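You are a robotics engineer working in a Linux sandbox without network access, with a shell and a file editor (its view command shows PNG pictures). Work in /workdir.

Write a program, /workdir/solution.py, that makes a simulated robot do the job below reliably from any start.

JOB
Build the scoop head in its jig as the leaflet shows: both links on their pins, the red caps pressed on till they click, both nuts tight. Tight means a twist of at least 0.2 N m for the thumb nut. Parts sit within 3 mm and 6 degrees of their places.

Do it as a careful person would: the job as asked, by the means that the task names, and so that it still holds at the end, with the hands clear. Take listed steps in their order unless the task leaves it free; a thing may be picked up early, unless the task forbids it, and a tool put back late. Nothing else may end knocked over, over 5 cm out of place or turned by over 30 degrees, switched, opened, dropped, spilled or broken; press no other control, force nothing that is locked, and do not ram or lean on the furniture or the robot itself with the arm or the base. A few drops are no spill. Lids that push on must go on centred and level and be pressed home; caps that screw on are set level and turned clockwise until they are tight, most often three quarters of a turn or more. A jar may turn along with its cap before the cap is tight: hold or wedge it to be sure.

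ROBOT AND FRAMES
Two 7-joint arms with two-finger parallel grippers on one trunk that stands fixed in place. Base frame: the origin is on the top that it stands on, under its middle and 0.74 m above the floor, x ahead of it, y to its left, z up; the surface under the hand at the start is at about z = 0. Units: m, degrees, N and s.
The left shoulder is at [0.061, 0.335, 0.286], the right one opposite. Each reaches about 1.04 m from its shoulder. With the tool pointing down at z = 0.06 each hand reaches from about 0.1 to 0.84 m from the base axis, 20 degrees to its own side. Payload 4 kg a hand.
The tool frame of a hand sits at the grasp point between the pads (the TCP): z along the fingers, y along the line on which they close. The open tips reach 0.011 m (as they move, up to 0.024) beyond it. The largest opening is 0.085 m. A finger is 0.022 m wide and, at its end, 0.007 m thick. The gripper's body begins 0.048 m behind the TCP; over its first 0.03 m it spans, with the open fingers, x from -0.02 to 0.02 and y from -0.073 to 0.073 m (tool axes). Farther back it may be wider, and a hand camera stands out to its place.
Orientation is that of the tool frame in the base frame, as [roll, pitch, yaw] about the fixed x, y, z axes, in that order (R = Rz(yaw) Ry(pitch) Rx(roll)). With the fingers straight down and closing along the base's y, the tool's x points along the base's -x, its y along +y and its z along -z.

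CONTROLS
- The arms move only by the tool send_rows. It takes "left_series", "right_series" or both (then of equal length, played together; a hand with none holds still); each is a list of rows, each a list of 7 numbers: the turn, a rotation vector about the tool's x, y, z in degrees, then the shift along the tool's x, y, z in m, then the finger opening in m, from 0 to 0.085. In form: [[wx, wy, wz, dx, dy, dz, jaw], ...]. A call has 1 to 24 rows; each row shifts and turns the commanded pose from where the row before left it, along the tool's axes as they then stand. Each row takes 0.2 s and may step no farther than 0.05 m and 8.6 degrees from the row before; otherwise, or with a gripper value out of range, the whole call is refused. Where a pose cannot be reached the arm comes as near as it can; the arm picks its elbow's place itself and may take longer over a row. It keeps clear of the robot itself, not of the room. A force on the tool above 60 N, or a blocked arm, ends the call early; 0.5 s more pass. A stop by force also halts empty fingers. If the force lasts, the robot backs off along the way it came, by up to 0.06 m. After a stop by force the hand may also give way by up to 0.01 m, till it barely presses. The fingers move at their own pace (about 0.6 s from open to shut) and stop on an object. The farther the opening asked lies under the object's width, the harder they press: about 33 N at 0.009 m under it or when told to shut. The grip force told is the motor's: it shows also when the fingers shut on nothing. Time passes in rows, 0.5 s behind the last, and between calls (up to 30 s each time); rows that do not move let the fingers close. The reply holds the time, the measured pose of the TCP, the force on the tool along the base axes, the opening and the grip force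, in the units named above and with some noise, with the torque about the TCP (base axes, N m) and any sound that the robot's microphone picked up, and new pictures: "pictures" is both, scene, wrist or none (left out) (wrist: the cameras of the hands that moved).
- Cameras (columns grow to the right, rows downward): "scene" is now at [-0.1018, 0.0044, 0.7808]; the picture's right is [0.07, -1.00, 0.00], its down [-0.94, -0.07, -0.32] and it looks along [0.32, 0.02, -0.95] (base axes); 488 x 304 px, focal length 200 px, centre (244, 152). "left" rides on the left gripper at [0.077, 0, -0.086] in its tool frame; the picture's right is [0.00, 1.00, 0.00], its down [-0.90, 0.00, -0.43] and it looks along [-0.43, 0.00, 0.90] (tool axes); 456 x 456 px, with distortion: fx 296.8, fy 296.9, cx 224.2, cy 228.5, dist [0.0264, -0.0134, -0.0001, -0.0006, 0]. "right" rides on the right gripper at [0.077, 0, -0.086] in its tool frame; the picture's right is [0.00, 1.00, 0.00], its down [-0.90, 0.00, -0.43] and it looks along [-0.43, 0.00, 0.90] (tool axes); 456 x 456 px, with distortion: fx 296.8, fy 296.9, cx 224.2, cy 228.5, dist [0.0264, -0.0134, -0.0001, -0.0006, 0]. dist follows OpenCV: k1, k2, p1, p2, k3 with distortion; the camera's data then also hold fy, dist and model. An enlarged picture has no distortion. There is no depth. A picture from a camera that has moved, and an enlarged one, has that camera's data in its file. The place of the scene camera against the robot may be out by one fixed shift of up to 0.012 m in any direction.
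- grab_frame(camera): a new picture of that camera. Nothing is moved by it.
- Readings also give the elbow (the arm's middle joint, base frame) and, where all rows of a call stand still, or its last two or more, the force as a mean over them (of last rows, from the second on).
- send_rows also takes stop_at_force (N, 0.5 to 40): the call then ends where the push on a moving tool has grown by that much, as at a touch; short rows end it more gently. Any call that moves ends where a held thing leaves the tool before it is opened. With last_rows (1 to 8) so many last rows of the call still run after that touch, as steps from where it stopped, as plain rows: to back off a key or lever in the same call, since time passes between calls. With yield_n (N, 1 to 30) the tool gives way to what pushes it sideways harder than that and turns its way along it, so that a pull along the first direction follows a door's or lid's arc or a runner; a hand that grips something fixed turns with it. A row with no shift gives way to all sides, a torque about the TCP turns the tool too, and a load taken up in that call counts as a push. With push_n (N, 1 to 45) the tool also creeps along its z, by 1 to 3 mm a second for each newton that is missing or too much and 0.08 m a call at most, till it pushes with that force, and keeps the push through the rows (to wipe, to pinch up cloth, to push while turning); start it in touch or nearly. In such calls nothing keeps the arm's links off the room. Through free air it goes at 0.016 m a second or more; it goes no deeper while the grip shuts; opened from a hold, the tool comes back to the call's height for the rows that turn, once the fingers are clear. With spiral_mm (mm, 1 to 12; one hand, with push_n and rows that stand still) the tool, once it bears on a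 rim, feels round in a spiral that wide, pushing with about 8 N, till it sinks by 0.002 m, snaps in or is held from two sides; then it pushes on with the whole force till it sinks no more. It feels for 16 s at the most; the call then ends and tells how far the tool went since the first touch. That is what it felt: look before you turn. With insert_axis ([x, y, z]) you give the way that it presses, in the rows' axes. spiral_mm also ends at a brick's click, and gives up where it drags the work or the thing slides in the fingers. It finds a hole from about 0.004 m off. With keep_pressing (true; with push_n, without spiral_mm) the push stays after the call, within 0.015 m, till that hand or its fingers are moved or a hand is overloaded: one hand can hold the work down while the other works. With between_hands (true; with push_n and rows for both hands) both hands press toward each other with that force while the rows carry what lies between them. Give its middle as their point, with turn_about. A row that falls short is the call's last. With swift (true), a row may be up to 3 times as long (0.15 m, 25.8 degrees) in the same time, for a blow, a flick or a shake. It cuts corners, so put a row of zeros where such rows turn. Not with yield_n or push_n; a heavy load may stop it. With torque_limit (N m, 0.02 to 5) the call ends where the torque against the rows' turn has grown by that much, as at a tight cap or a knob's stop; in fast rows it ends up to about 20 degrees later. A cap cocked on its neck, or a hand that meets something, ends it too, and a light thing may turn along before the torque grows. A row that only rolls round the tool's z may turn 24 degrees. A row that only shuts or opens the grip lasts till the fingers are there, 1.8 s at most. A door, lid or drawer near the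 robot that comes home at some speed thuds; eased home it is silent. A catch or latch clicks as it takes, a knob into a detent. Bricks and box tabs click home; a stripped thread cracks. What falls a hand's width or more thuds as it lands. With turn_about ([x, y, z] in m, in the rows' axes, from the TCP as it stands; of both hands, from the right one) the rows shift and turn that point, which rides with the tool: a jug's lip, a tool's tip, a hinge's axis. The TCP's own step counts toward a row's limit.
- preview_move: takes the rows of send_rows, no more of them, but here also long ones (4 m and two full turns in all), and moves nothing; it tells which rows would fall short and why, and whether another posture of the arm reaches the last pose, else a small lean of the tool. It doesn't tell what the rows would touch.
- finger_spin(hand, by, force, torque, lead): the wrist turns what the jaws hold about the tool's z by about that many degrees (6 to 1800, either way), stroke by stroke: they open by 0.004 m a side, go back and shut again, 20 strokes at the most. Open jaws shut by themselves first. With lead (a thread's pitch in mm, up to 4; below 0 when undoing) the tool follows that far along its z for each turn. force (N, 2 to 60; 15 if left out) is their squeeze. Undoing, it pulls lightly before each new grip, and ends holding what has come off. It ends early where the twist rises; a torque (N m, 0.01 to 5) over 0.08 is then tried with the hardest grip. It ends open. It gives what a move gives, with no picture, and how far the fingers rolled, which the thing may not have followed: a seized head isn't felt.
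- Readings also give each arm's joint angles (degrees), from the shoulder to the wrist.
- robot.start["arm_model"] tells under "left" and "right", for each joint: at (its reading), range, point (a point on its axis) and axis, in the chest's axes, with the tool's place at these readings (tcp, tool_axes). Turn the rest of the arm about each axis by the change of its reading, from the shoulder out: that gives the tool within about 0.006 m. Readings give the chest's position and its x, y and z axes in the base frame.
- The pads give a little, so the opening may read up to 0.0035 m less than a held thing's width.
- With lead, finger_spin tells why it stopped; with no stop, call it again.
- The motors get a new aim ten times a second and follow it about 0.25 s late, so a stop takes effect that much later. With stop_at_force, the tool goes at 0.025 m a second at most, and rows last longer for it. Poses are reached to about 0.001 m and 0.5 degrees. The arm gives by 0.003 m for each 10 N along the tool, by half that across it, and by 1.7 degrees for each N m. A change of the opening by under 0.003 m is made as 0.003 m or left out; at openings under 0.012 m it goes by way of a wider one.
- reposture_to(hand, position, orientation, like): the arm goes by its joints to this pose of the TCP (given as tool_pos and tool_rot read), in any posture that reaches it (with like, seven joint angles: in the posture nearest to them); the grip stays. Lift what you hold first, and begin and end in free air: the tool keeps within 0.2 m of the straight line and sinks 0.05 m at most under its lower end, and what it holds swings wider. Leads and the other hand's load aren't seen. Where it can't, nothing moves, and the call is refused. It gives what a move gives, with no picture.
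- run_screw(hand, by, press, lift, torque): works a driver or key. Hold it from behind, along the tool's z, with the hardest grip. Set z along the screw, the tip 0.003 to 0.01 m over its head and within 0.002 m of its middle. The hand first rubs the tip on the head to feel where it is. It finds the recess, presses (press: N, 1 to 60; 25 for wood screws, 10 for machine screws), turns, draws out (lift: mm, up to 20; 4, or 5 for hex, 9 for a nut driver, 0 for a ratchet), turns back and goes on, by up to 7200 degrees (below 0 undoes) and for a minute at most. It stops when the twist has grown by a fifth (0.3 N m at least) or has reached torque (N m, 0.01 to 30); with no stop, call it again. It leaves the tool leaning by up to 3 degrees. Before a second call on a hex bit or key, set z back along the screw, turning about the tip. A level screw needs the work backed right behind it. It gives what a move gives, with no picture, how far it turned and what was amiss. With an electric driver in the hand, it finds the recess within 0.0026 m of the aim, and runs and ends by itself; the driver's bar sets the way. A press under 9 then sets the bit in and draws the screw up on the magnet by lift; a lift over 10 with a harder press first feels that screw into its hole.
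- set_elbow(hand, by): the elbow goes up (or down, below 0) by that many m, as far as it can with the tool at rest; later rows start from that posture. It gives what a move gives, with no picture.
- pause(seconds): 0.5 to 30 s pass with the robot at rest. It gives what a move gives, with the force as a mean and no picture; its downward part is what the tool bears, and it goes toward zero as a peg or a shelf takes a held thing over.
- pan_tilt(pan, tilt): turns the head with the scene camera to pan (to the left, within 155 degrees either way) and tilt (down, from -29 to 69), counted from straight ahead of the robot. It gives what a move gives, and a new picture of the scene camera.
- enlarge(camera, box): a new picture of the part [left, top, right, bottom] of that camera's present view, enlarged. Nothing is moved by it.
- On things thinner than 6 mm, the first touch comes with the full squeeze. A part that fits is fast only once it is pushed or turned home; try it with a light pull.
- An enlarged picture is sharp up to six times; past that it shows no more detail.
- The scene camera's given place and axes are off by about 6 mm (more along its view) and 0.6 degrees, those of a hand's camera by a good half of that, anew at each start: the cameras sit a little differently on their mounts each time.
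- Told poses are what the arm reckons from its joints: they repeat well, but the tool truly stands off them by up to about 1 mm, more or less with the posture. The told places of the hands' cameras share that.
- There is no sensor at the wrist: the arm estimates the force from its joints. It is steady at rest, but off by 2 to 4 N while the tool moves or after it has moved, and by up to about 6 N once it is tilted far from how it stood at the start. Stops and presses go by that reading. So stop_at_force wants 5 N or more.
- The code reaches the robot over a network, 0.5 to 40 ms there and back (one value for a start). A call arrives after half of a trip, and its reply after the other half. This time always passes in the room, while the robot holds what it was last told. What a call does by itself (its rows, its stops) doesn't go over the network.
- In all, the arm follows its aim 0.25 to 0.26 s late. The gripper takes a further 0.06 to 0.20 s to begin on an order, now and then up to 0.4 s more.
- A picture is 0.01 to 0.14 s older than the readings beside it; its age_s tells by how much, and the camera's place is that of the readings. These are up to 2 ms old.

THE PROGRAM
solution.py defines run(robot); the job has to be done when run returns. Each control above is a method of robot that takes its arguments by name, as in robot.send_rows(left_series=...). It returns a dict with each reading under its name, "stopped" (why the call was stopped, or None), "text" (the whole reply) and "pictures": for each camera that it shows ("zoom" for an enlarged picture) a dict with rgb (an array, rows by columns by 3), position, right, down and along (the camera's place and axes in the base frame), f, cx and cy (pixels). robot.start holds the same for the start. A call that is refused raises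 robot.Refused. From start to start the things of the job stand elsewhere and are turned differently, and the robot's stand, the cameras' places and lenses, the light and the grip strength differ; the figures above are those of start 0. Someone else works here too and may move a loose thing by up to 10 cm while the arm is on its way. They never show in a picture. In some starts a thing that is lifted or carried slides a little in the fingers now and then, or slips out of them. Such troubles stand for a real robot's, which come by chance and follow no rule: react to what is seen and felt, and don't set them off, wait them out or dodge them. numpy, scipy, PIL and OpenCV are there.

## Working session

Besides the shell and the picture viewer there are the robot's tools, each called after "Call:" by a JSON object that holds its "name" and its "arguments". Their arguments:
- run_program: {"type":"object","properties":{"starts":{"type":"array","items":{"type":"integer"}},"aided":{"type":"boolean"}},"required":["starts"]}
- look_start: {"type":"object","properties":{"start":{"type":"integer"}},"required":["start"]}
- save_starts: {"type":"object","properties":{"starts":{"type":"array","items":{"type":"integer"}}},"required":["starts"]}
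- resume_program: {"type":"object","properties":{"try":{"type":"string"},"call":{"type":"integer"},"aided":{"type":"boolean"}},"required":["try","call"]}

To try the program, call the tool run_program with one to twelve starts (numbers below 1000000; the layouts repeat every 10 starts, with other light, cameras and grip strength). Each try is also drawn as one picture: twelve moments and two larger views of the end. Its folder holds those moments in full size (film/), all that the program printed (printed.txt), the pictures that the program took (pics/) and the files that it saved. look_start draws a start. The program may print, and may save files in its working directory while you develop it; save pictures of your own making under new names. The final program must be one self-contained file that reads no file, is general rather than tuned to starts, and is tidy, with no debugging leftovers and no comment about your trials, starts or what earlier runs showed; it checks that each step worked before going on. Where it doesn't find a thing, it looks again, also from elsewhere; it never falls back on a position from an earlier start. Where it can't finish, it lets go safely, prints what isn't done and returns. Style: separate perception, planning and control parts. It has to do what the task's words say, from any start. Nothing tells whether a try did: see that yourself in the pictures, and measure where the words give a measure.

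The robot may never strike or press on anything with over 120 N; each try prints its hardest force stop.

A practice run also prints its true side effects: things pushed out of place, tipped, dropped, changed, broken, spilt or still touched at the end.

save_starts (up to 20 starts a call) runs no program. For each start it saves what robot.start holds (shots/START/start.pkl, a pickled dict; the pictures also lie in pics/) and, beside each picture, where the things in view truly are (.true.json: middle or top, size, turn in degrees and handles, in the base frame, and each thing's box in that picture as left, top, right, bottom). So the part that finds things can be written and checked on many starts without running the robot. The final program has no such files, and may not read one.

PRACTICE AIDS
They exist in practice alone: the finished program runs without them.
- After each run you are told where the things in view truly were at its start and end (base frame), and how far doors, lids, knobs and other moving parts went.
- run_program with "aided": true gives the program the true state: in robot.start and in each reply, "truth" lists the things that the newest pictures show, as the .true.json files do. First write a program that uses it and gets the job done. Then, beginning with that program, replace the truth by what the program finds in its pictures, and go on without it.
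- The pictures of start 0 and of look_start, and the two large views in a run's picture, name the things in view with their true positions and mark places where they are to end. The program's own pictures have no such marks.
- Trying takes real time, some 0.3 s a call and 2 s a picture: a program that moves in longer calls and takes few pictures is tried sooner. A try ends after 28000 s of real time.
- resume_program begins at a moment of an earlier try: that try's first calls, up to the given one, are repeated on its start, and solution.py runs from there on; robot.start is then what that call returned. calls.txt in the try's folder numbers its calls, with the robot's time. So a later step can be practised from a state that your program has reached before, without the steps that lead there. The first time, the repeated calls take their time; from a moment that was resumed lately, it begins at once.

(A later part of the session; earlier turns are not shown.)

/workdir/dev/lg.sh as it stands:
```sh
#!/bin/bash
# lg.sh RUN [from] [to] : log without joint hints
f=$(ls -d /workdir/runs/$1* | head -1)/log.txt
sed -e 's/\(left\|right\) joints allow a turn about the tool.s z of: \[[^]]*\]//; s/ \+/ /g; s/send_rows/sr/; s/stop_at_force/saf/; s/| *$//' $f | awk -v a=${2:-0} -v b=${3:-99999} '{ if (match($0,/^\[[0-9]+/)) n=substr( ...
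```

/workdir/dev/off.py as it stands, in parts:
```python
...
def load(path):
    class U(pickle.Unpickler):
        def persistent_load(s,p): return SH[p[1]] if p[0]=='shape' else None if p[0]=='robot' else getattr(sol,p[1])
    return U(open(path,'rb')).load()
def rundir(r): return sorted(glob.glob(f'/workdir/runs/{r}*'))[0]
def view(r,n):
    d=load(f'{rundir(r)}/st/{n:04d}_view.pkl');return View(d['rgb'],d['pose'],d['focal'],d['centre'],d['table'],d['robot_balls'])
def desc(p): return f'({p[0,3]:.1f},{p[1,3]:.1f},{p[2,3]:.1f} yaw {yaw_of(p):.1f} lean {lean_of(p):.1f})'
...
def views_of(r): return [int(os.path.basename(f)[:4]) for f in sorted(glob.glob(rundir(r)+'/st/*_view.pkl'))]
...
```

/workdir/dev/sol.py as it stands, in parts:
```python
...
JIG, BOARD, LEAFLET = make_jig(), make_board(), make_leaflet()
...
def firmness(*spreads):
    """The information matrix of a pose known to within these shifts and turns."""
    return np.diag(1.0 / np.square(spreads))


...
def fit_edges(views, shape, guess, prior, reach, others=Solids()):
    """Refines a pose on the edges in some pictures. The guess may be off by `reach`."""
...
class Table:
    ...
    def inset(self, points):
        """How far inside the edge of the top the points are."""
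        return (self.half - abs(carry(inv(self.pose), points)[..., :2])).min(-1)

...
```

Call:
{"name": "run_program", "arguments": {"starts": [50,51,52,53,54,55,56,57,58,59]}}

```text
start 50: the program ran to its end; ended at 882 s after 411 calls; force stops 0; side effects: none; picture: runs/029_start50/film.png
truly, at the start (base frame, m): scoop jaw middle [0.278, 0.311, 0.029], turned -98.0 degrees; bush middle [0.201, 0.362, 0.01], turned 47.0 degrees; scoop jaw middle [0.003, -0.108, 0.029], turned -117.0 degrees; link middle [0.212, -0.262, 0.019], turned -94.0 degrees; slider middle [0.367, 0.056, 0.009], turned -160.0 degrees; cover plate middle [0.258, -0.123, 0.004], turned -117.0 degrees; pin cap middle [0.336, 0.169, 0.007], turned -156.0 degrees; thumb nut middle [0.394, 0.396, 0.009], turned -18.0 degrees; pin cap middle [0.236, -0.092, 0.015], turned 13.0 degrees; thumb nut middle [0.413, -0.381, 0.009], turned -111.0 degrees; scoop leaflet middle [0.559, 0.092, 0.133], turned -94.0 degrees; parts board middle [0.181, 0.483, 0.009], turned -70.0 degrees; insulating tape middle [0.622, 0.545, 0.01], turned -90.0 degrees
truly, at the end (base frame, m): scoop jaw middle [0.204, 0.033, 0.051], turned 0.0 degrees; bush middle [0.227, 0.2, 0.061], turned -43.0 degrees; link middle [0.204, 0.087, 0.066], turned -110.0 degrees; scoop jaw middle [0.25, 0.033, 0.051], turned 0.0 degrees; link middle [0.251, 0.086, 0.066], turned -70.0 degrees; slider middle [0.228, 0.171, 0.061], turned 0.0 degrees; cover plate middle [0.228, 0.142, 0.075], turned 0.0 degrees; thumb nut middle [0.227, 0.2, 0.088], turned -165.0 degrees; thumb nut middle [0.227, 0.15, 0.088], turned 105.0 degrees; parts board middle [0.181, 0.483, 0.009], turned -70.0 degrees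; safety goggles middle [0.592, -0.365, 0.037], turned -105.0 degrees; scoop leaflet middle [0.559, 0.092, 0.133], turned -94.0 degrees; parts board middle [0.269, -0.265, 0.009], turned -94.0 degrees
left cap: the cap does not lie as it did
The scoop head is built.
calls 411 real 1057 sim 882.2

start 51: the program ran to its end; ended at 1059 s after 516 calls; force stops 0; side effects: none; picture: runs/029_start51/film.png
truly, at the start (base frame, m): scoop jaw middle [0.166, 0.031, 0.029], turned -156.0 degrees; link middle [0.278, 0.171, 0.019], turned -93.0 degrees; scoop jaw middle [0.372, -0.411, 0.029], turned -93.0 degrees; bush middle [0.337, -0.637, 0.018], turned -8.0 degrees; link middle [0.215, -0.586, 0.019], turned -91.0 degrees; slider middle [0.343, 0.007, 0.009], turned -2.0 degrees; cover plate middle [0.187, -0.446, 0.004], turned -65.0 degrees; thumb nut middle [0.291, 0.048, 0.009], turned 79.0 degrees; pin cap middle [0.139, -0.594, 0.007], turned 149.0 degrees; thumb nut middle [0.131, -0.522, 0.009], turned -133.0 degrees; parts board middle [0.272, -0.587, 0.009], turned -91.0 degrees; parts board middle [0.335, 0.168, 0.009], turned -93.0 degrees; scoop leaflet middle [0.554, -0.211, 0.133], turned -93.0 degrees
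truly, at the end (base frame, m): scoop jaw middle [0.204, -0.267, 0.051], turned 0.0 degrees; link middle [0.252, -0.213, 0.066], turned -70.0 degrees; scoop jaw middle [0.251, -0.267, 0.051], turned 0.0 degrees; link middle [0.203, -0.214, 0.066], turned -111.0 degrees; slider middle [0.228, -0.13, 0.061], turned 0.0 degrees; cover plate middle [0.227, -0.159, 0.075], turned 0.0 degrees; thumb nut middle [0.227, -0.15, 0.088], turned 8.0 degrees; thumb nut middle [0.227, -0.1, 0.088], turned 152.0 degrees; parts board middle [0.335, 0.168, 0.009], turned -93.0 degrees; scoop leaflet middle [0.554, -0.211, 0.133], turned -93.0 degrees; parts board middle [0.272, -0.587, 0.009], turned -91.0 degrees
back bush: no way was found to take the bush
The scoop head is built.
calls 516 real 1304 sim 1058.7

start 52: the program ran to its end; ended at 1636 s after 895 calls; force stops 0; side effects: none; picture: runs/029_start52/film.png
truly, at the start (base frame, m): scoop jaw middle [0.369, 0.064, 0.029], turned -102.0 degrees; bush middle [0.281, 0.421, 0.01], turned 164.0 degrees; link middle [0.45, 0.474, 0.019], turned -113.0 degrees; scoop jaw middle [0.278, -0.036, 0.029], turned -78.0 degrees; link middle [-0.176, -0.054, 0.019], turned -138.0 degrees; slider middle [0.201, 0.324, 0.009], turned -14.0 degrees; cover plate middle [0.11, -0.079, 0.004], turned -166.0 degrees; pin cap middle [0.483, 0.167, 0.007], turned -125.0 degrees; thumb nut middle [0.466, 0.231, 0.009], turned -167.0 degrees; thumb nut middle [0.269, -0.209, 0.009], turned 109.0 degrees; scoop leaflet middle [0.514, -0.047, 0.133], turned -131.0 degrees; parts board middle [0.502, 0.452, 0.009], turned -113.0 degrees
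truly, at the end (base frame, m): scoop jaw middle [0.168, 0.091, 0.051], turned -44.0 degrees; bush middle [0.302, 0.193, 0.061], turned 133.0 degrees; link middle [0.24, 0.097, 0.066], turned -115.0 degrees; scoop jaw middle [0.202, 0.058, 0.051], turned -42.0 degrees; link middle [0.206, 0.13, 0.066], turned 25.0 degrees; slider middle [0.282, 0.173, 0.061], turned -45.0 degrees; cover plate middle [0.26, 0.151, 0.075], turned -45.0 degrees; pin cap middle [0.174, 0.115, 0.078], turned -110.0 degrees; thumb nut middle [0.267, 0.158, 0.088], turned 139.0 degrees; thumb nut middle [0.302, 0.193, 0.088], turned 119.0 degrees; scoop leaflet middle [0.524, -0.054, 0.133], turned -129.0 degrees; parts board middle [-0.138, -0.096, 0.009], turned -138.0 degrees; parts board middle [0.502, 0.452, 0.009], turned -113.0 degrees
right jaw: the right jaw slipped out
right jaw: the right jaw slipped out
right jaw: the right jaw slipped out
left cap: the left arm fell short on its way
cover: the cover slipped out
front nut: the nut slipped out
The scoop head is built.
calls 895 real 2080 sim 1636.4

start 53: the program ran to its end; ended at 1140 s after 593 calls; force stops 0; side effects: none; picture: runs/029_start53/film.png
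truly, at the start (base frame, m): scoop jaw middle [0.269, -0.201, 0.029], turned 71.0 degrees; link middle [0.069, -0.224, 0.019], turned 4.0 degrees; scoop jaw middle [0.571, -0.206, 0.029], turned 73.0 degrees; bush middle [0.913, -0.175, 0.01], turned 119.0 degrees; link middle [0.8, -0.159, 0.019], turned 3.0 degrees; slider middle [0.053, 0.182, 0.009], turned -110.0 degrees; cover plate middle [0.554, 0.072, 0.004], turned -82.0 degrees; thumb nut middle [0.147, -0.186, 0.013], turned -91.0 degrees; pin cap middle [0.749, 0.018, 0.007], turned -41.0 degrees; thumb nut middle [0.662, 0.051, 0.009], turned 161.0 degrees; scoop leaflet middle [0.436, 0.238, 0.133], turned -1.0 degrees; parts board middle [0.797, -0.102, 0.009], turned 3.0 degrees
truly, at the end (base frame, m): scoop jaw middle [0.467, -0.096, 0.051], turned 90.0 degrees; link middle [0.413, -0.048, 0.066], turned -161.0 degrees; scoop jaw middle [0.467, -0.05, 0.051], turned 90.0 degrees; link middle [0.413, -0.096, 0.066], turned -21.0 degrees; slider middle [0.329, -0.073, 0.061], turned 91.0 degrees; cover plate middle [0.359, -0.074, 0.075], turned 90.0 degrees; pin cap middle [0.446, -0.037, 0.078], turned 49.0 degrees; thumb nut middle [0.3, -0.073, 0.088], turned 73.0 degrees; pin cap middle [0.446, -0.109, 0.078], turned 79.0 degrees; thumb nut middle [0.35, -0.073, 0.088], turned 129.0 degrees; scoop leaflet middle [0.436, 0.238, 0.133], turned -1.0 degrees; parts board middle [0.066, -0.167, 0.009], turned 4.0 degrees
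left cap: the cap shifted in the fingers
back nut: no way was found to take the nut
The scoop head is built.
calls 593 real 1409 sim 1139.6

start 54: the program ran to its end; ended at 1273 s after 677 calls; force stops 0; side effects: none; picture: runs/029_start54/film.png
truly, at the start (base frame, m): scoop jaw middle [0.112, 0.07, 0.029], turned -9.0 degrees; bush middle [0.36, 0.099, 0.01], turned -44.0 degrees; link middle [0.186, 0.291, 0.019], turned -85.0 degrees; scoop jaw middle [0.246, -0.319, 0.029], turned 84.0 degrees; slider middle [0.201, 0.168, 0.009], turned -100.0 degrees; cover plate middle [0.351, -0.182, 0.004], turned 10.0 degrees; pin cap middle [0.305, 0.088, 0.007], turned -5.0 degrees; thumb nut middle [0.312, 0.267, 0.017], turned 102.0 degrees; scoop leaflet middle [0.526, 0.019, 0.133], turned -82.0 degrees; parts board middle [0.243, 0.297, 0.009], turned -85.0 degrees; insulating tape middle [0.622, 0.345, 0.01], turned -90.0 degrees
truly, at the end (base frame, m): scoop jaw middle [0.204, -0.167, 0.051], turned 0.0 degrees; bush middle [0.227, 0.0, 0.061], turned 1.0 degrees; link middle [0.252, -0.112, 0.066], turned 111.0 degrees; scoop jaw middle [0.252, -0.167, 0.051], turned 2.0 degrees; link middle [0.203, -0.114, 0.066], turned -110.0 degrees; slider middle [0.226, -0.029, 0.061], turned 0.0 degrees; cover plate middle [0.227, -0.06, 0.075], turned 0.0 degrees; pin cap middle [0.191, -0.147, 0.078], turned 177.0 degrees; thumb nut middle [0.227, 0.0, 0.088], turned 7.0 degrees; pin cap middle [0.264, -0.145, 0.078], turned -155.0 degrees; thumb nut middle [0.227, -0.05, 0.088], turned 144.0 degrees; scoop leaflet middle [0.526, 0.019, 0.133], turned -82.0 degrees; parts board middle [0.243, 0.297, 0.009], turned -85.0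 degrees; insulating tape middle [0.622, 0.345, 0.01], turned -90.0 degrees
right link: the link slipped out
right link: the link does not lie as it did
left cap: the cap shifted in the fingers
left cap: the cap is not where it seemed to be
left cap: the cap does not lie as it did
left cap: the cap is not where it seemed to be
back nut: the nut is not where it seemed to be
The scoop head is built.
calls 677 real 1591 sim 1272.5

start 55: the program ran to its end; ended at 692 s after 412 calls; force stops 0; side effects: sh jaw1 on the floor; picture: runs/029_start55/film.png
truly, at the start (base frame, m): scoop jaw middle [0.126, 0.122, 0.029], turned -114.0 degrees; link middle [0.309, 0.21, 0.019], turned -110.0 degrees; scoop jaw middle [0.067, -0.501, 0.029], turned -55.0 degrees; link middle [0.215, -0.624, 0.019], turned -84.0 degrees; slider middle [0.324, 0.009, 0.009], turned -36.0 degrees; cover plate middle [0.257, -0.409, 0.004], turned -107.0 degrees; thumb nut middle [0.391, 0.142, 0.017], turned 73.0 degrees; pin cap middle [0.35, -0.335, 0.007], turned -122.0 degrees; thumb nut middle [0.28, -0.615, 0.017], turned -169.0 degrees; scoop leaflet middle [0.528, -0.14, 0.133], turned -98.0 degrees; insulating tape middle [0.622, 0.245, 0.01], turned -90.0 degrees; parts board middle [0.362, 0.19, 0.009], turned -110.0 degrees
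truly, at the end (base frame, m): scoop jaw middle [0.126, 0.122, 0.029], turned -114.0 degrees; link middle [0.309, 0.21, 0.019], turned -110.0 degrees; link middle [0.215, -0.624, 0.019], turned -84.0 degrees; slider middle [0.324, 0.009, 0.009], turned -36.0 degrees; cover plate middle [0.257, -0.409, 0.004], turned -107.0 degrees; thumb nut middle [0.391, 0.142, 0.017], turned 73.0 degrees; safety goggles middle [0.592, -0.665, 0.037], turned -105.0 degrees; parts board middle [0.272, -0.617, 0.009], turned -84.0 degrees
left jaw: the left jaw slipped out
Stopped: the left jaw is nowhere to be seen. Not done: left jaw, right jaw, front bush, back bush, slider, left link, right link, left cap, right cap, cover, front nut, back nut.
calls 412 real 859 sim 691.6

start 56: the program ran to its end; ended at 931 s after 423 calls; force stops 0; side effects: none; picture: runs/029_start56/film.png
truly, at the start (base frame, m): scoop jaw middle [0.193, -0.293, 0.029], turned -15.0 degrees; link middle [0.09, 0.097, 0.019], turned -42.0 degrees; scoop jaw middle [0.337, -0.377, 0.029], turned 138.0 degrees; bush middle [0.439, -0.309, 0.01], turned -180.0 degrees; link middle [0.52, -0.532, 0.019], turned -75.0 degrees; slider middle [0.096, -0.098, 0.009], turned -3.0 degrees; cover plate middle [0.481, -0.352, 0.004], turned -41.0 degrees; thumb nut middle [0.174, 0.031, 0.009], turned -98.0 degrees; pin cap middle [0.665, -0.251, 0.007], turned -30.0 degrees; thumb nut middle [0.503, -0.342, 0.017], turned 32.0 degrees; scoop leaflet middle [0.553, -0.012, 0.133], turned -34.0 degrees; parts board middle [0.575, -0.517, 0.009], turned -75.0 degrees
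truly, at the end (base frame, m): scoop jaw middle [0.333, -0.256, 0.051], turned 45.0 degrees; link middle [0.295, -0.219, 0.066], turned -65.0 degrees; scoop jaw middle [0.366, -0.223, 0.051], turned 46.0 degrees; link middle [0.328, -0.185, 0.066], turned -24.0 degrees; slider middle [0.252, -0.143, 0.061], turned 45.0 degrees; cover plate middle [0.273, -0.164, 0.075], turned 45.0 degrees; pin cap middle [0.36, -0.2, 0.078], turned 44.0 degrees; thumb nut middle [0.267, -0.158, 0.088], turned 33.0 degrees; pin cap middle [0.309, -0.251, 0.078], turned 29.0 degrees; thumb nut middle [0.231, -0.122, 0.088], turned -95.0 degrees; insulating tape middle [0.267, 0.401, 0.01], turned -45.0 degrees; scoop leaflet middle [0.553, -0.012, 0.133], turned -34.0 degrees; parts board middle [0.128, 0.139, 0.009], turned -42.0 degrees
left link: the link does not lie as it did
right cap: the cap does not lie as it did
The scoop head is built.
calls 423 real 1140 sim 931.4

start 57: the program ran to its end; ended at 1369 s after 559 calls; force stops 0; side effects: none; picture: runs/029_start57/film.png
truly, at the start (base frame, m): scoop jaw middle [0.332, 0.041, 0.029], turned -120.0 degrees; bush middle [0.412, 0.033, 0.01], turned 109.0 degrees; link middle [0.197, 0.209, 0.019], turned -76.0 degrees; scoop jaw middle [0.093, -0.572, 0.029], turned 12.0 degrees; slider middle [0.149, 0.033, 0.009], turned -60.0 degrees; cover plate middle [0.367, -0.319, 0.004], turned -175.0 degrees; thumb nut middle [0.062, 0.182, 0.009], turned -118.0 degrees; pin cap middle [0.458, -0.492, 0.007], turned -134.0 degrees; thumb nut middle [0.301, -0.74, 0.009], turned -120.0 degrees; scoop leaflet middle [0.539, -0.148, 0.133], turned -90.0 degrees; safety goggles middle [0.592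, -0.665, 0.037], turned -105.0 degrees; parts board middle [0.247, -0.58, 0.009], turned -90.0 degrees; insulating tape middle [0.622, 0.245, 0.01], turned -90.0 degrees
truly, at the end (base frame, m): scoop jaw middle [0.203, -0.267, 0.051], turned 0.0 degrees; bush middle [0.227, -0.15, 0.061], turned -90.0 degrees; link middle [0.251, -0.213, 0.066], turned -69.0 degrees; scoop jaw middle [0.25, -0.267, 0.051], turned -1.0 degrees; link middle [0.202, -0.213, 0.066], turned -109.0 degrees; slider middle [0.227, -0.129, 0.061], turned -1.0 degrees; cover plate middle [0.227, -0.159, 0.075], turned 0.0 degrees; pin cap middle [0.263, -0.247, 0.078], turned -160.0 degrees; thumb nut middle [0.227, -0.1, 0.088], turned 116.0 degrees; pin cap middle [0.191, -0.246, 0.078], turned 135.0 degrees; thumb nut middle [0.227, -0.15, 0.088], turned -144.0 degrees; scoop leaflet middle [0.539, -0.148, 0.133], turned -90.0 degrees; parts board middle [0.253, 0.223, 0.009], turned -76.0 degrees
The scoop head is built.
calls 559 real 1714 sim 1369.4

start 58: the program ran to its end; ended at 954 s after 442 calls; force stops 0; side effects: none; picture: runs/029_start58/film.png
truly, at the start (base frame, m): scoop jaw middle [0.04, -0.129, 0.029], turned 23.0 degrees; link middle [0.275, 0.292, 0.019], turned -62.0 degrees; scoop jaw middle [0.191, -0.275, 0.029], turned -100.0 degrees; bush middle [0.336, -0.301, 0.01], turned -4.0 degrees; slider middle [0.338, 0.115, 0.009], turned 80.0 degrees; cover plate middle [0.22, -0.358, 0.004], turned -87.0 degrees; thumb nut middle [0.13, 0.161, 0.009], turned -119.0 degrees; pin cap middle [0.325, -0.369, 0.007], turned -42.0 degrees; thumb nut middle [0.407, -0.204, 0.009], turned -7.0 degrees; scoop leaflet middle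 [0.549, -0.169, 0.133], turned -90.0 degrees; safety goggles middle [0.592, -0.565, 0.037], turned -105.0 degrees
truly, at the end (base frame, m): scoop jaw middle [0.203, -0.167, 0.051], turned 0.0 degrees; link middle [0.251, -0.114, 0.066], turned -69.0 degrees; scoop jaw middle [0.25, -0.167, 0.051], turned -1.0 degrees; link middle [0.203, -0.113, 0.066], turned 70.0 degrees; slider middle [0.226, -0.03, 0.061], turned 0.0 degrees; cover plate middle [0.227, -0.059, 0.075], turned 0.0 degrees; pin cap middle [0.263, -0.147, 0.078], turned 83.0 degrees; thumb nut middle [0.227, 0.0, 0.088], turned 122.0 degrees; pin cap middle [0.19, -0.146, 0.078], turned 18.0 degrees; thumb nut middle [0.227, -0.05, 0.088], turned -162.0 degrees; parts board middle [0.325, 0.319, 0.009], turned -62.0 degrees; insulating tape middle [0.622, 0.345, 0.01], turned -90.0 degrees; scoop leaflet middle [0.549, -0.169, 0.133], turned -90.0 degrees; tape measure middle [0.68, 0.68, 0.033], turned -65.0 degrees
right jaw: the right jaw does not lie as it did
front nut: the nut is not where it seemed to be
The scoop head is built.
calls 442 real 1183 sim 954.0

start 59: the program ran to its end; ended at 1255 s after 771 calls; force stops 0; side effects: none; picture: runs/029_start59/film.png
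truly, at the start (base frame, m): scoop jaw middle [0.37, 0.183, 0.029], turned 21.0 degrees; scoop jaw middle [0.112, 0.115, 0.029], turned -170.0 degrees; link middle [0.176, -0.302, 0.019], turned -86.0 degrees; slider middle [0.436, 0.428, 0.009], turned -35.0 degrees; cover plate middle [0.33, -0.065, 0.004], turned -82.0 degrees; pin cap middle [0.325, 0.335, 0.007], turned 81.0 degrees; pin cap middle [0.435, -0.212, 0.007], turned -172.0 degrees; thumb nut middle [0.309, -0.346, 0.017], turned -69.0 degrees; scoop leaflet middle [0.565, 0.1, 0.133], turned -84.0 degrees; insulating tape middle [0.622, 0.545, 0.01], turned -90.0 degrees; parts board middle [0.234, 0.502, 0.009], turned -79.0 degrees
truly, at the end (base frame, m): scoop jaw middle [0.206, 0.033, 0.051], turned 2.0 degrees; link middle [0.204, 0.087, 0.066], turned 71.0 degrees; scoop jaw middle [0.252, 0.034, 0.051], turned 3.0 degrees; link middle [0.252, 0.088, 0.066], turned 111.0 degrees; slider middle [0.227, 0.171, 0.061], turned 0.0 degrees; cover plate middle [0.228, 0.142, 0.075], turned 0.0 degrees; pin cap middle [0.264, 0.055, 0.078], turned 21.0 degrees; thumb nut middle [0.227, 0.2, 0.088], turned 170.0 degrees; pin cap middle [0.192, 0.053, 0.078], turned -127.0 degrees; thumb nut middle [0.227, 0.15, 0.088], turned -158.0 degrees; parts board middle [0.234, 0.502, 0.009], turned -79.0 degrees; scoop leaflet middle [0.565, 0.1, 0.133], turned -84.0 degrees
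right link: the right link did not go on
right link: the right link did not go on
The scoop head is built.
calls 771 real 1716 sim 1254.9
```

```bash
cd /workdir/dev; W=190 ./lg.sh 029_start55 0 75 | grep -v 'update\|best_fit\|calib' | tail -42
```

```text
[41 62s t=56] fit_loose left jaw [41] (97.0,-469.0,-0.2 yaw -145.1 lean 0.0) d [-0.5 -0.15 -0.22 0.05 0.23 0.15] sup 0.87
[41 62s t=56] choose (0.0,14.0,21.3 yaw 0.6 lean 0.0) right
[41 63s t=56] choose -> right left jaw at (97.0,-469.0,-0.2 yaw -145.1 lean 0.0) grasp (96.3,-469.5,55.1 yaw -145.1 lean 155.0) open 30.0 merit -10 direct False onward False rest 0 goal (-14
[41 63s t=56] pick right 
[42 64s t=58] . sr r 2 [ 96.2 -469.5 138.3] [ 179.8 24.7 -145. ] w 29.9 F [ 0.7 -0.4 0.3] 
[43 65s t=60] . sr r 3 [ 96.4 -469.5 93.6] [-179.9 25.3 -145.3] w 29.9 F [ 1.5 1. -0.1] 
[44 66s t=60] fit_loose left jaw [44] (97.3,-469.0,-0.1 yaw -145.1 lean 0.0) d [-0.2 0.12 0.09 -0. 0. -0.02] sup 0.87
[44 66s t=60] fit_loose left jaw [44, 41] (97.2,-468.9,-0.3 yaw -145.1 lean 0.0) d [-0. -0.04 -0.16 0. -0. 0. ] sup 0.86
[45 67s t=60] . sr r 1 [ 96.7 -469.2 93.4] [ 179.7 25. -145. ] w 29.9 F [ 1. 0.3 -0.1] 
[46 69s t=64] . sr r 8 {'saf': 8} [ 96.4 -471.1 55.6] [ 179.7 25.1 -144.7] w 29.9 F [ 0.2 -0.8 0.4] 
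[47 71s t=65] . sr r 1 [ 96.3 -471.1 55.6] [ 179.7 25.1 -145.2] w 18.0 F [ 0.6 -0.5 0.8] 
[48 72s t=66] . sr r 3 [ 95.9 -470.5 62.9] [ 179.6 25. -145.2] w 18.0 F [-0.6 -0.1 -2.1] 
[49 75s t=68] . sr r 8 [ 96.2 -467.8 168.4] [ 179.7 25.1 -145.3] w 18.0 F [ 0.6 0.1 -2.7] 
[49 75s t=68] put_down right (-14.1,-190.1,0.0 yaw 60.0 lean 0.0)
[50 78s t=71] . sr r 11 [ 205. -358.7 168.1] [179.6 25.2 -76.9] w 18.0 F [ 0.6 -0.6 -0.2] 
[51 82s t=74] . sr r 11 [ 151.6 -207.5 166.6] [179.6 24.7 -8.2] w 18.0 F [1.5 1.7 0.6] 
[52 85s t=76] . sr r 11 [ -12.9 -189.2 168.5] [-179.8 25.1 59.9] w 18.0 F [ 2.2 0.3 -0.9] 
[53 92s t=82] . reposture_to r [ -12.5 -189.3 168.9] [-179.8 25.1 60.2] w 18.0 F [ 1.2 2.4 -0.5] 
[54 94s t=82] look_at_load right
[55 94s t=82] fit_held left jaw [55] (-13.8,-190.9,113.1 yaw 59.1 lean 0.2) d [ 0.01 0.13 0.06 -0.41 0.06 -0.97] sup 0.87
[56 96s t=84] . sr r 5 [ -13.1 -189.2 80.1] [-179.4 25.1 60.9] w 18.0 F [1.3 1.1 3.1] 
[57 98s t=86] . sr r 4 {'saf': 8} [ -12.7 -188.7 63.7] [-179.4 25.1 60.8] w 18.0 F [0. 0.2 0.5] 
[58 100s t=88] . sr r 8 {'saf': 6} [ -12.8 -188.5 55.8] [-179.4 25. 60.9] w 18.0 F [0.1 0.1 1.9] | stopped in row 8 (right hand): the force on the tool changed by as much as was asked; the c
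[59 101s t=89] . sr r 1 [ -12.8 -188.5 55.8] [-179.4 25. 60.9] w 25.7 F [ 0. -0.2 1.3] 
[60 102s t=90] . sr r 5 [ -12.7 -188.7 71.3] [-179.4 24.9 60.9] w 25.7 F [ 0.9 -0.1 1.5] 
[61 103s t=92] . sr r 4 [ -13.3 -188.8 139.1] [-179.4 24.8 60.9] w 25.7 F [1. 1.2 1.2] 
[61 103s t=92] search left jaw
[61 103s t=92] choose (0.0,14.0,21.3 yaw 0.6 lean 0.0)
[61 103s t=92] choose -> left left jaw at (-14.1,-190.1,0.0 yaw 60.0 lean 0.0) grasp (-15.6,-192.7,52.9 yaw -120.0 lean 180.0) open 30.0 merit 32 direct True onward False rest 0 goal (240.7,
[62 105s t=95] . sr l 9 [ 258.2 -195.9 199.3] [180. 0. 180.] w 85.2 F [ 0.6 -1.1 1.4] 
[64 108s t=96] . sr l 4 [ 252.9 -180.5 199.5] [ 180. 0. -149.9] w 85.2 F [ 0.2 -1.5 0.4] 
[66 112s t=100] . sr l 9 [226.1 -68.8 149.5] [-180. -35. -90.] w 85.2 F [ 0.5 -1.8 0.3] 
[67 115s t=103] . reposture_to l [226.1 -69.7 149.6] [179.9 -35. -89.8] w 85.2 F [-1.1 -3.9 0.8] 
[69 119s t=108] . sr l 13 [ 196.7 -194.1 198.5] [180. -0.2 0. ] w 85.2 F [-1.2 0.8 0.6] 
[70 122s t=111] . reposture_to l [ 197. -194.6 198.4] [180. 0. 0.1] w 85.2 F [-0.4 -0.7 1.3] 
[71 123s t=111] look_at_part left 
[71 123s t=111] make_way right 
[72 133s t=118] . sr r 5 [-128.9 -255.2 283.8] [-180. 19.9 73.7] w 25.7 F [ 0.1 1.2 -0.6] 
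[73 136s t=120] . sr r 9 [-162. -143. 259.7] [-179.7 0.3 140.1] w 25.7 F [-0.5 0.2 1. ] 
[73 136s t=120] make_way -> True 12.5s
[74 137s t=122] . sr l 5 [ 8.2 -131.2 198. ] [180. -0.6 -20.9] w 85.2 F [-0.1 -0.5 0.7] 
[75 139s t=125] . sr l 13 [ 9.5 -133.3 198.7] [ 179.5 0.1 -120.1] w 85.2 F [-0.4 -1.2 1.4] 
```

View /workdir/runs/029_start55/film.png

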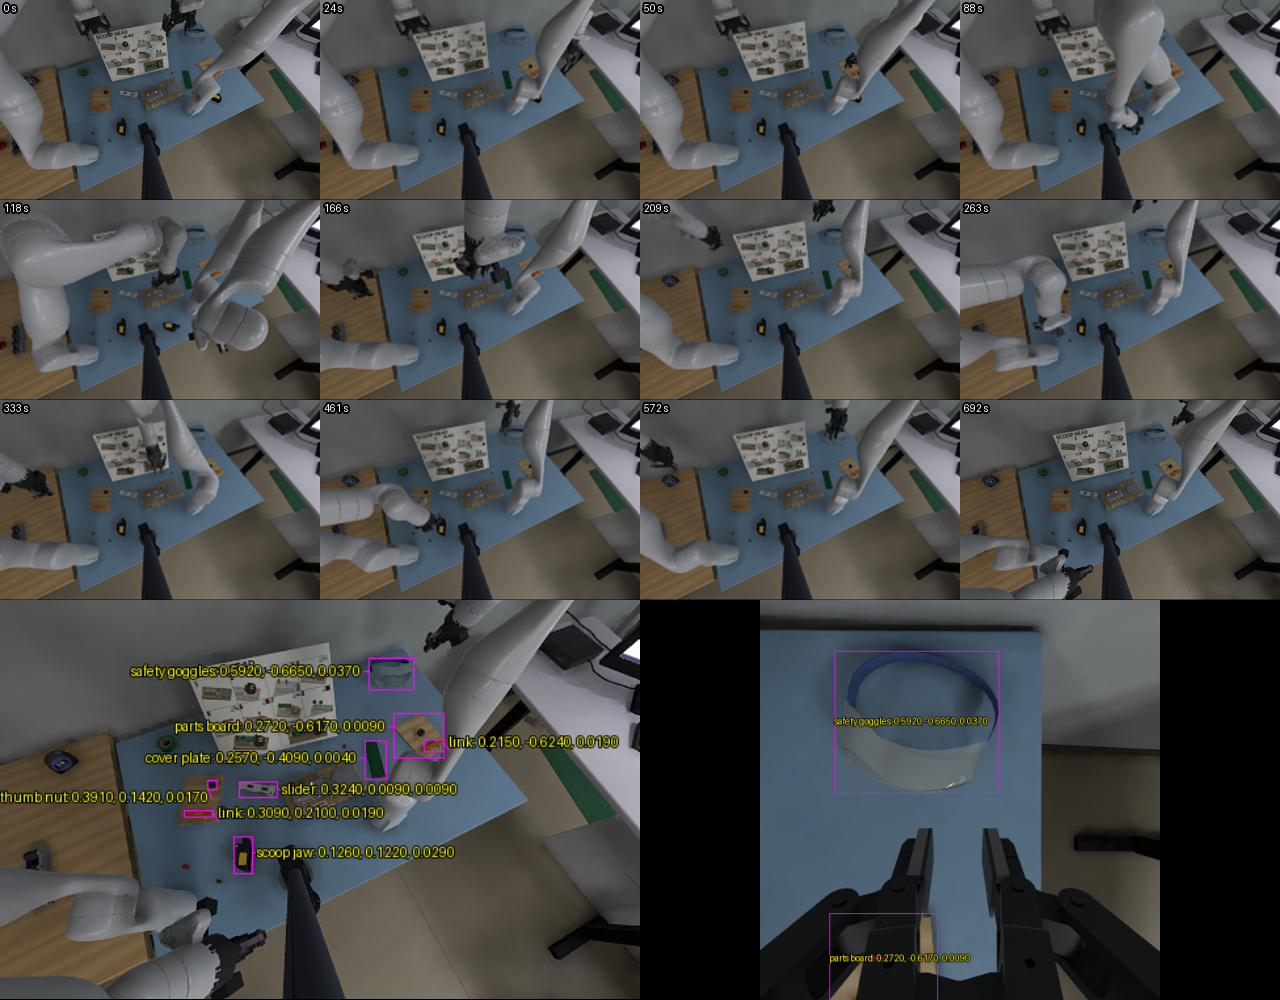

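```bash
cd /workdir/dev; W=230 ./lg.sh 029_start55 75 96 | grep -v 'update\|best_fit\|calib' | head -30; python3 - <<'E'
from off import *
j=load(sorted(glob.glob(rundir('029_start55')+'/st/*_job_*'))[-1]);t=j.scene.table
print(desc(t.pose),t.half,t.inset(np.array([[-14,-190,0.],[97,-469,0]])),j.scene.jig.centre)
E
grep -h "left the tool" -B0 ../runs/0{2[0-9]}_start*/log.txt | wc -l
```

```text
[75 139s t=125] . sr l 13 [ 9.5 -133.3 198.7] [ 179.5 0.1 -120.1] w 85.2 F [-0.4 -1.2 1.4] 
[76 141s t=127] . reposture_to l [ 9.2 -134. 198.8] [ 179.5 0.2 -120.2] w 85.2 F [0.1 0.1 0.1] 
[77 141s t=128] . sr l 1 [ 9. -131.9 164.8] [ 179.8 -0.2 -120.1] w 85.2 F [-0.3 -0.5 0.8] 
[79 143s t=128] fit_loose left jaw [79] (-12.5,-188.7,-0.6 yaw 60.2 lean 0.0) d [-0.27 -0.35 0.12 -0.01 -0.08 0.03] sup 0.97
[79 143s t=128] choose (0.0,14.0,21.3 yaw 0.6 lean 0.0) left
[79 143s t=128] choose -> left left jaw at (-12.5,-188.7,-0.6 yaw 60.2 lean 0.0) grasp (-14.0,-191.3,52.3 yaw -119.8 lean 180.0) open 30.0 merit 32 direct True onward False rest 0 goal (241.4,-225.1,20.9 yaw -89.3 lean 0.1) 0.1s
[79 143s t=128] pick left 
[80 144s t=129] . sr l 2 [ -14.6 -192.1 135.2] [ 180. 0.2 -119.5] w 30.8 F [ 0.3 -1.4 1.6] 
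[81 145s t=130] . sr l 3 [ -13.9 -191.1 90. ] [-179.8 0.1 -120. ] w 30.8 F [ 0.3 -0.6 1.5] 
[82 146s t=130] fit_loose left jaw [82] (-12.4,-188.1,-0.7 yaw 60.2 lean 0.0) d [ 0.57 0.14 -0.1 -0.01 -0. 0.02] sup 0.98
[82 146s t=130] fit_loose left jaw [82, 79] (-12.6,-188.7,-0.1 yaw 60.1 lean 0.0) d [-0.64 -0.06 0.58 0. 0.02 -0.03] sup 0.96
[83 147s t=131] . sr l 1 [ -13.8 -191.2 91.1] [ 179.8 -0.4 -120. ] w 30.8 F [ 0.5 -0.8 1.4] 
[84 147s t=132] . sr l 1 [ -13.9 -191.2 91.4] [-179.8 0.1 -120. ] w 30.8 F [ 0.6 -0.8 1.5] 
[85 149s t=134] . sr l 8 {'saf': 8} [ -13.9 -191.1 52.9] [-179.8 0.2 -120. ] w 30.8 F [-1. -0.2 1.1] 
[86 154s t=135] . sr l 1 [ -13.9 -191.1 53. ] [-179.7 0.2 -120. ] w 18.0 F [-0.9 -0.3 1.4] 
[87 155s t=136] . sr l 2 [ -13.8 -191.2 61.3] [-179.8 0.1 -120. ] w 18.0 F [-1. 0.1 0.3] 
[88 157s t=138] . sr l 7 [ -13.6 -191.3 165. ] [-179.8 0.1 -120. ] w 0.0 F [ 1.1 -0.8 0.8] | stopped in row 7 (left hand): the held thing left the tool; the commanded pose is now the measured one
[88 157s t=138] !! Trouble the left jaw slipped out
[88 157s t=138] === STEP left jaw
[88 157s t=138] search jig
[88 157s t=138] search left jaw
(306.5,-188.7,0.0 yaw 179.7 lean 0.0) [401.9 607. ] [ 81.4 194. ] [ 227.4 -195.    48.2]
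0grep: ../runs/0{2[0-9]}_start*/log.txt: No such file or directory
```

```bash
cd /workdir/dev; n=$(W=100 ./lg.sh 029_start52 | grep 'fell short' | sed 's/^\[\([0-9]*\).*/\1/'); W=260 ./lg.sh 029_start52 $((n-14)) $((n+4)) | grep -v 'best_fit\|calib'; python3 - <<'E'
from off import *
j=load(sorted(glob.glob(rundir('029_start52')+'/st/*_job_*'))[-1]);print(desc(j.scene.leaflet.pose),j.scene.leaflet.centre,j.scene.jig.centre)
E
```

```text
[547 999s t=776] . sr l 11 [220.4 532.5 342.7] [-170.7 19.8 37.7] w 17.5 F [-0.7 -1. -1. ] 
[548 1001s t=778] . sr l 10 [100.4 486.6 343.1] [-138.8 -7.7 111.2] w 17.5 F [-1.9 1.7 -1.8] 
[549 1005s t=783] . sr l 10 [ 5.2 446.7 342.9] [ 179. -62.3 -167. ] w 17.5 F [-1. 2.6 -1.8] 
[550 1006s t=783] REFUSED reposture_to it found no way there; nothing moved
[551 1008s t=786] . sr l 12 [182.1 372.8 342.8] [179.7 -61.6 96.3] w 17.5 F [-1.5 0.7 0.8] 
[552 1008s t=786] REFUSED reposture_to it found no way there; nothing moved
[553 1013s t=790] . sr l 12 [ 89.7 203.8 341.3] [-179.3 -62.3 -0.6] w 17.5 F [2.1 0.1 0.8] 
[554 1014s t=791] . sr l 5 [-100.9 106.9 343.8] [179.6 -62.1 0.6] w 17.5 F [ 1.7 -2.4 -0.4] 
[555 1015s t=792] . sr l 5 [-99.7 105.7 322.4] [179.6 -61.9 0.5] w 17.5 F [-0.2 -0.1 0.5] | left hand out of reach, approached as far as the arm can: row 1 (row 1: joint 1, 6 at its end (1 is at the shoulder); short by 0.022 m and 0.0 degrees) 
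[556 1015s t=793] . sr l 5 [-93.3 105.7 304.6] [-179.8 -59.7 -0.1] w 17.5 F [-1.1 -1. 1.5] | left hand out of reach, approached as far as the arm can: row 1 (row 1: joint 1, 6 at its end (1 is at the shoulder); short by 0.019 m and 2.0 degrees) 
[557 1016s t=793] . sr l 5 [-89.4 108.1 293.7] [-179.1 -58.2 -2.7] w 17.5 F [-0.4 -2. 1.2] | left hand out of reach, approached as far as the arm can: row 1 (row 1: joint 1, 6 at its end (1 is at the shoulder); short by 0.025 m and 5.0 degrees) 
[558 1017s t=795] . sr l 5 [-36.7 106.8 138.9] [179.8 -20.1 0.3] w 17.5 F [-0.4 -3.2 2. ] 
[559 1018s t=795] update 0.0 s cover 99,-41,1; board -138,-96,-1; board 485,454,1; nut 256,-204,0; cap 19,105,7
[560 1019s t=795] fit_loose cap [560] (27.4,104.5,6.7 yaw -0.0 lean 92.1) d [ 0.25 0.8 -0.65 0.06 2.05 -0. ] sup 1.0
[560 1019s t=795] choose (20.0,36.5,70.0 yaw 0.0 lean 0.0) left
[560 1021s t=795] choose -> left cap at (27.4,104.5,6.7 yaw -0.0 lean 92.1) grasp (4.3,104.6,22.7 yaw -0.1 lean 118.0) open 26.0 merit -24 direct False onward False rest 0 goal (154.4,203.9,4.6 yaw 15.0 lean 0.0) 2.1s
[560 1021s t=795] pick left 
[561 1025s t=799] . sr l 6 [ 17.9 112.9 133.5] [-179.3 -58.8 -0.6] w 25.5 F [-1.1 0.1 1.3] | left hand out of reach, approached as far as the arm can: row 6 (row 6: joint 1, 2 at its end (1 is at the shoulder); short by 0.001 m and 3.0 degrees) 
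[561 1025s t=799] !! Trouble the left arm fell short on its way
[561 1025s t=799] === STEP left cap
[561 1025s t=799] search jig
[561 1025s t=799] search cap
[561 1025s t=799] choose (20.0,36.5,70.0 yaw 0.0 lean 0.0)
[561 1027s t=799] choose -> left cap at (27.4,104.5,6.7 yaw -0.0 lean 92.1) grasp (4.3,104.6,22.7 yaw -0.1 lean 118.0) open 26.0 merit -36 direct False onward False rest 0 goal (154.4,203.9,4.6 yaw 15.0 lean 0.0) 2.1s
[561 1027s t=799] look_at_part left 
[562 1029s t=802] . sr l 3 [-19.6 106.3 134.5] [-179.1 -59.7 -0.7] w 25.5 F [0.9 0.8 1.2] | left hand out of reach, approached as far as the arm can: row 2 (row 2: joint 1, 2, 6 at its end (1 is at the shoulder); short by 0.041 m and 1.0 degrees) 
[563 1031s t=804] . sr l 5 [-19. 106. 330.3] [-179.1 -59.5 -0.6] w 25.5 F [-1. 0.9 -0.5] 
[564 1032s t=805] . sr l 4 [ 96.1 181.6 329.6] [-179.2 -59.4 -0.7] w 25.5 F [-0.1 -2.4 1.3] 
[565 1034s t=807] . sr l 6 [187. 245.2 330.9] [-179.3 -59.9 42.3] w 25.5 F [-1.5 -1.4 -1.3] | left hand out of reach, approached as far as the arm can: row 6 (row 6: the arm would meet the robot's body; short by 0.004 m and 1.0 degrees) 
(516.3,-48.3,-1.5 yaw -131.1 lean 0.5) [517.4 -50.6 132. ] [235.3 125.5  47.9]
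```

```bash
cd /workdir/dev; cat > t1.py <<'E'
from off import *
r='029_start52'
j=load(sorted(glob.glob(rundir(r)+'/st/*_job_*'))[0]);L=j.scene.leaflet
for n in views_of(r):
    v=view(r,n)
    if len(v.rgb)>1000:
        f=fit_edges([v],LEAFLET,L.pose,firmness(20,20,3,.3,.3,4),20);print(n,desc(f.pose),round(f.support,2))
E
python3 t1.py; W=200 ./lg.sh 029_start52 | grep 'STEP\|!!\|hand_over\|stopped' | grep -v 'force on the tool changed' | head -30
```

```text
16 (518.2,-48.2,-2.2 yaw -131.1 lean 0.6) 1.0
85 (516.6,-48.1,-1.9 yaw -131.1 lean 0.6) 0.93
147 (516.8,-48.1,-2.2 yaw -131.1 lean 0.6) 0.99
195 (516.7,-48.2,-2.2 yaw -131.1 lean 0.6) 1.0
723 (516.7,-50.0,-1.5 yaw -129.0 lean 0.5) 1.0
796 (525.6,-55.0,-1.9 yaw -129.4 lean 0.6) 1.0
[16 9s t=0] === STEP left jaw
[57 70s t=53] === STEP right jaw
[68 82s t=64] . sr r 7 [411.7 44.7 124.5] [-179.9 0. 168. ] w 0.0 F [ 1.8 -0.5 0.4] | stopped in row 5 (right hand): the held thing left the tool; the commanded pose is now the measured one
[69 83s t=65] !! Trouble the right jaw slipped out
[69 83s t=65] === STEP right jaw
[131 195s t=149] . sr l 5 [316.1 17.7 178. ] [179.8 0. -89.9] w 0.0 F [-0.1 -1.2 -0.3] | heard: thud stopped in row 5 (left hand): the held thing left the tool; the commanded pose is now the measured 
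[131 195s t=149] !! Trouble the right jaw slipped out
[131 195s t=149] === STEP right jaw
[173 260s t=193] hand_over right 
[174 262s t=194] . sr r 9 [313.8 8.7 214.3] [171.1 -19.7 173.4] w 0.0 F [ 1. -1. 0.4] | heard: thud stopped in row 6 (right hand): the held thing left the tool; the commanded pose is now the measured 
[174 262s t=194] !! Trouble the right jaw slipped out
[179 272s t=203] === STEP right jaw
[222 333s t=250] hand_over left 
[294 497s t=392] === STEP front bush
[318 535s t=420] === STEP back bush
[363 611s t=477] === STEP slider
[399 668s t=520] === STEP left link
[432 727s t=559] === STEP right link
[489 838s t=666] === STEP left cap
[561 1025s t=799] !! Trouble the left arm fell short on its way
[561 1025s t=799] === STEP left cap
[632 1167s t=906] === STEP right cap
[675 1246s t=969] === STEP cover
[706 1299s t=1014] . sr l 8 [125. -79.1 90.5] [-179.8 -0.1 -75.9] w 0.0 F [-2.7 1.2 -0.8] | stopped in row 5 (left hand): the held thing left the tool; the commanded pose is now the measured one
[707 1300s t=1016] !! Trouble the cover slipped out
[707 1300s t=1016] === STEP cover
[767 1394s t=1078] === STEP front nut
[779 1408s t=1090] . sr l 7 [465.6 231.4 96.9] [-179.8 0. 0. ] w 0.0 F [-1.5 -1. -2. ] | stopped in row 5 (left hand): the held thing left the tool; the commanded pose is now the measured one
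[780 1409s t=1091] !! Trouble the nut slipped out
[780 1409s t=1091] === STEP front nut
```

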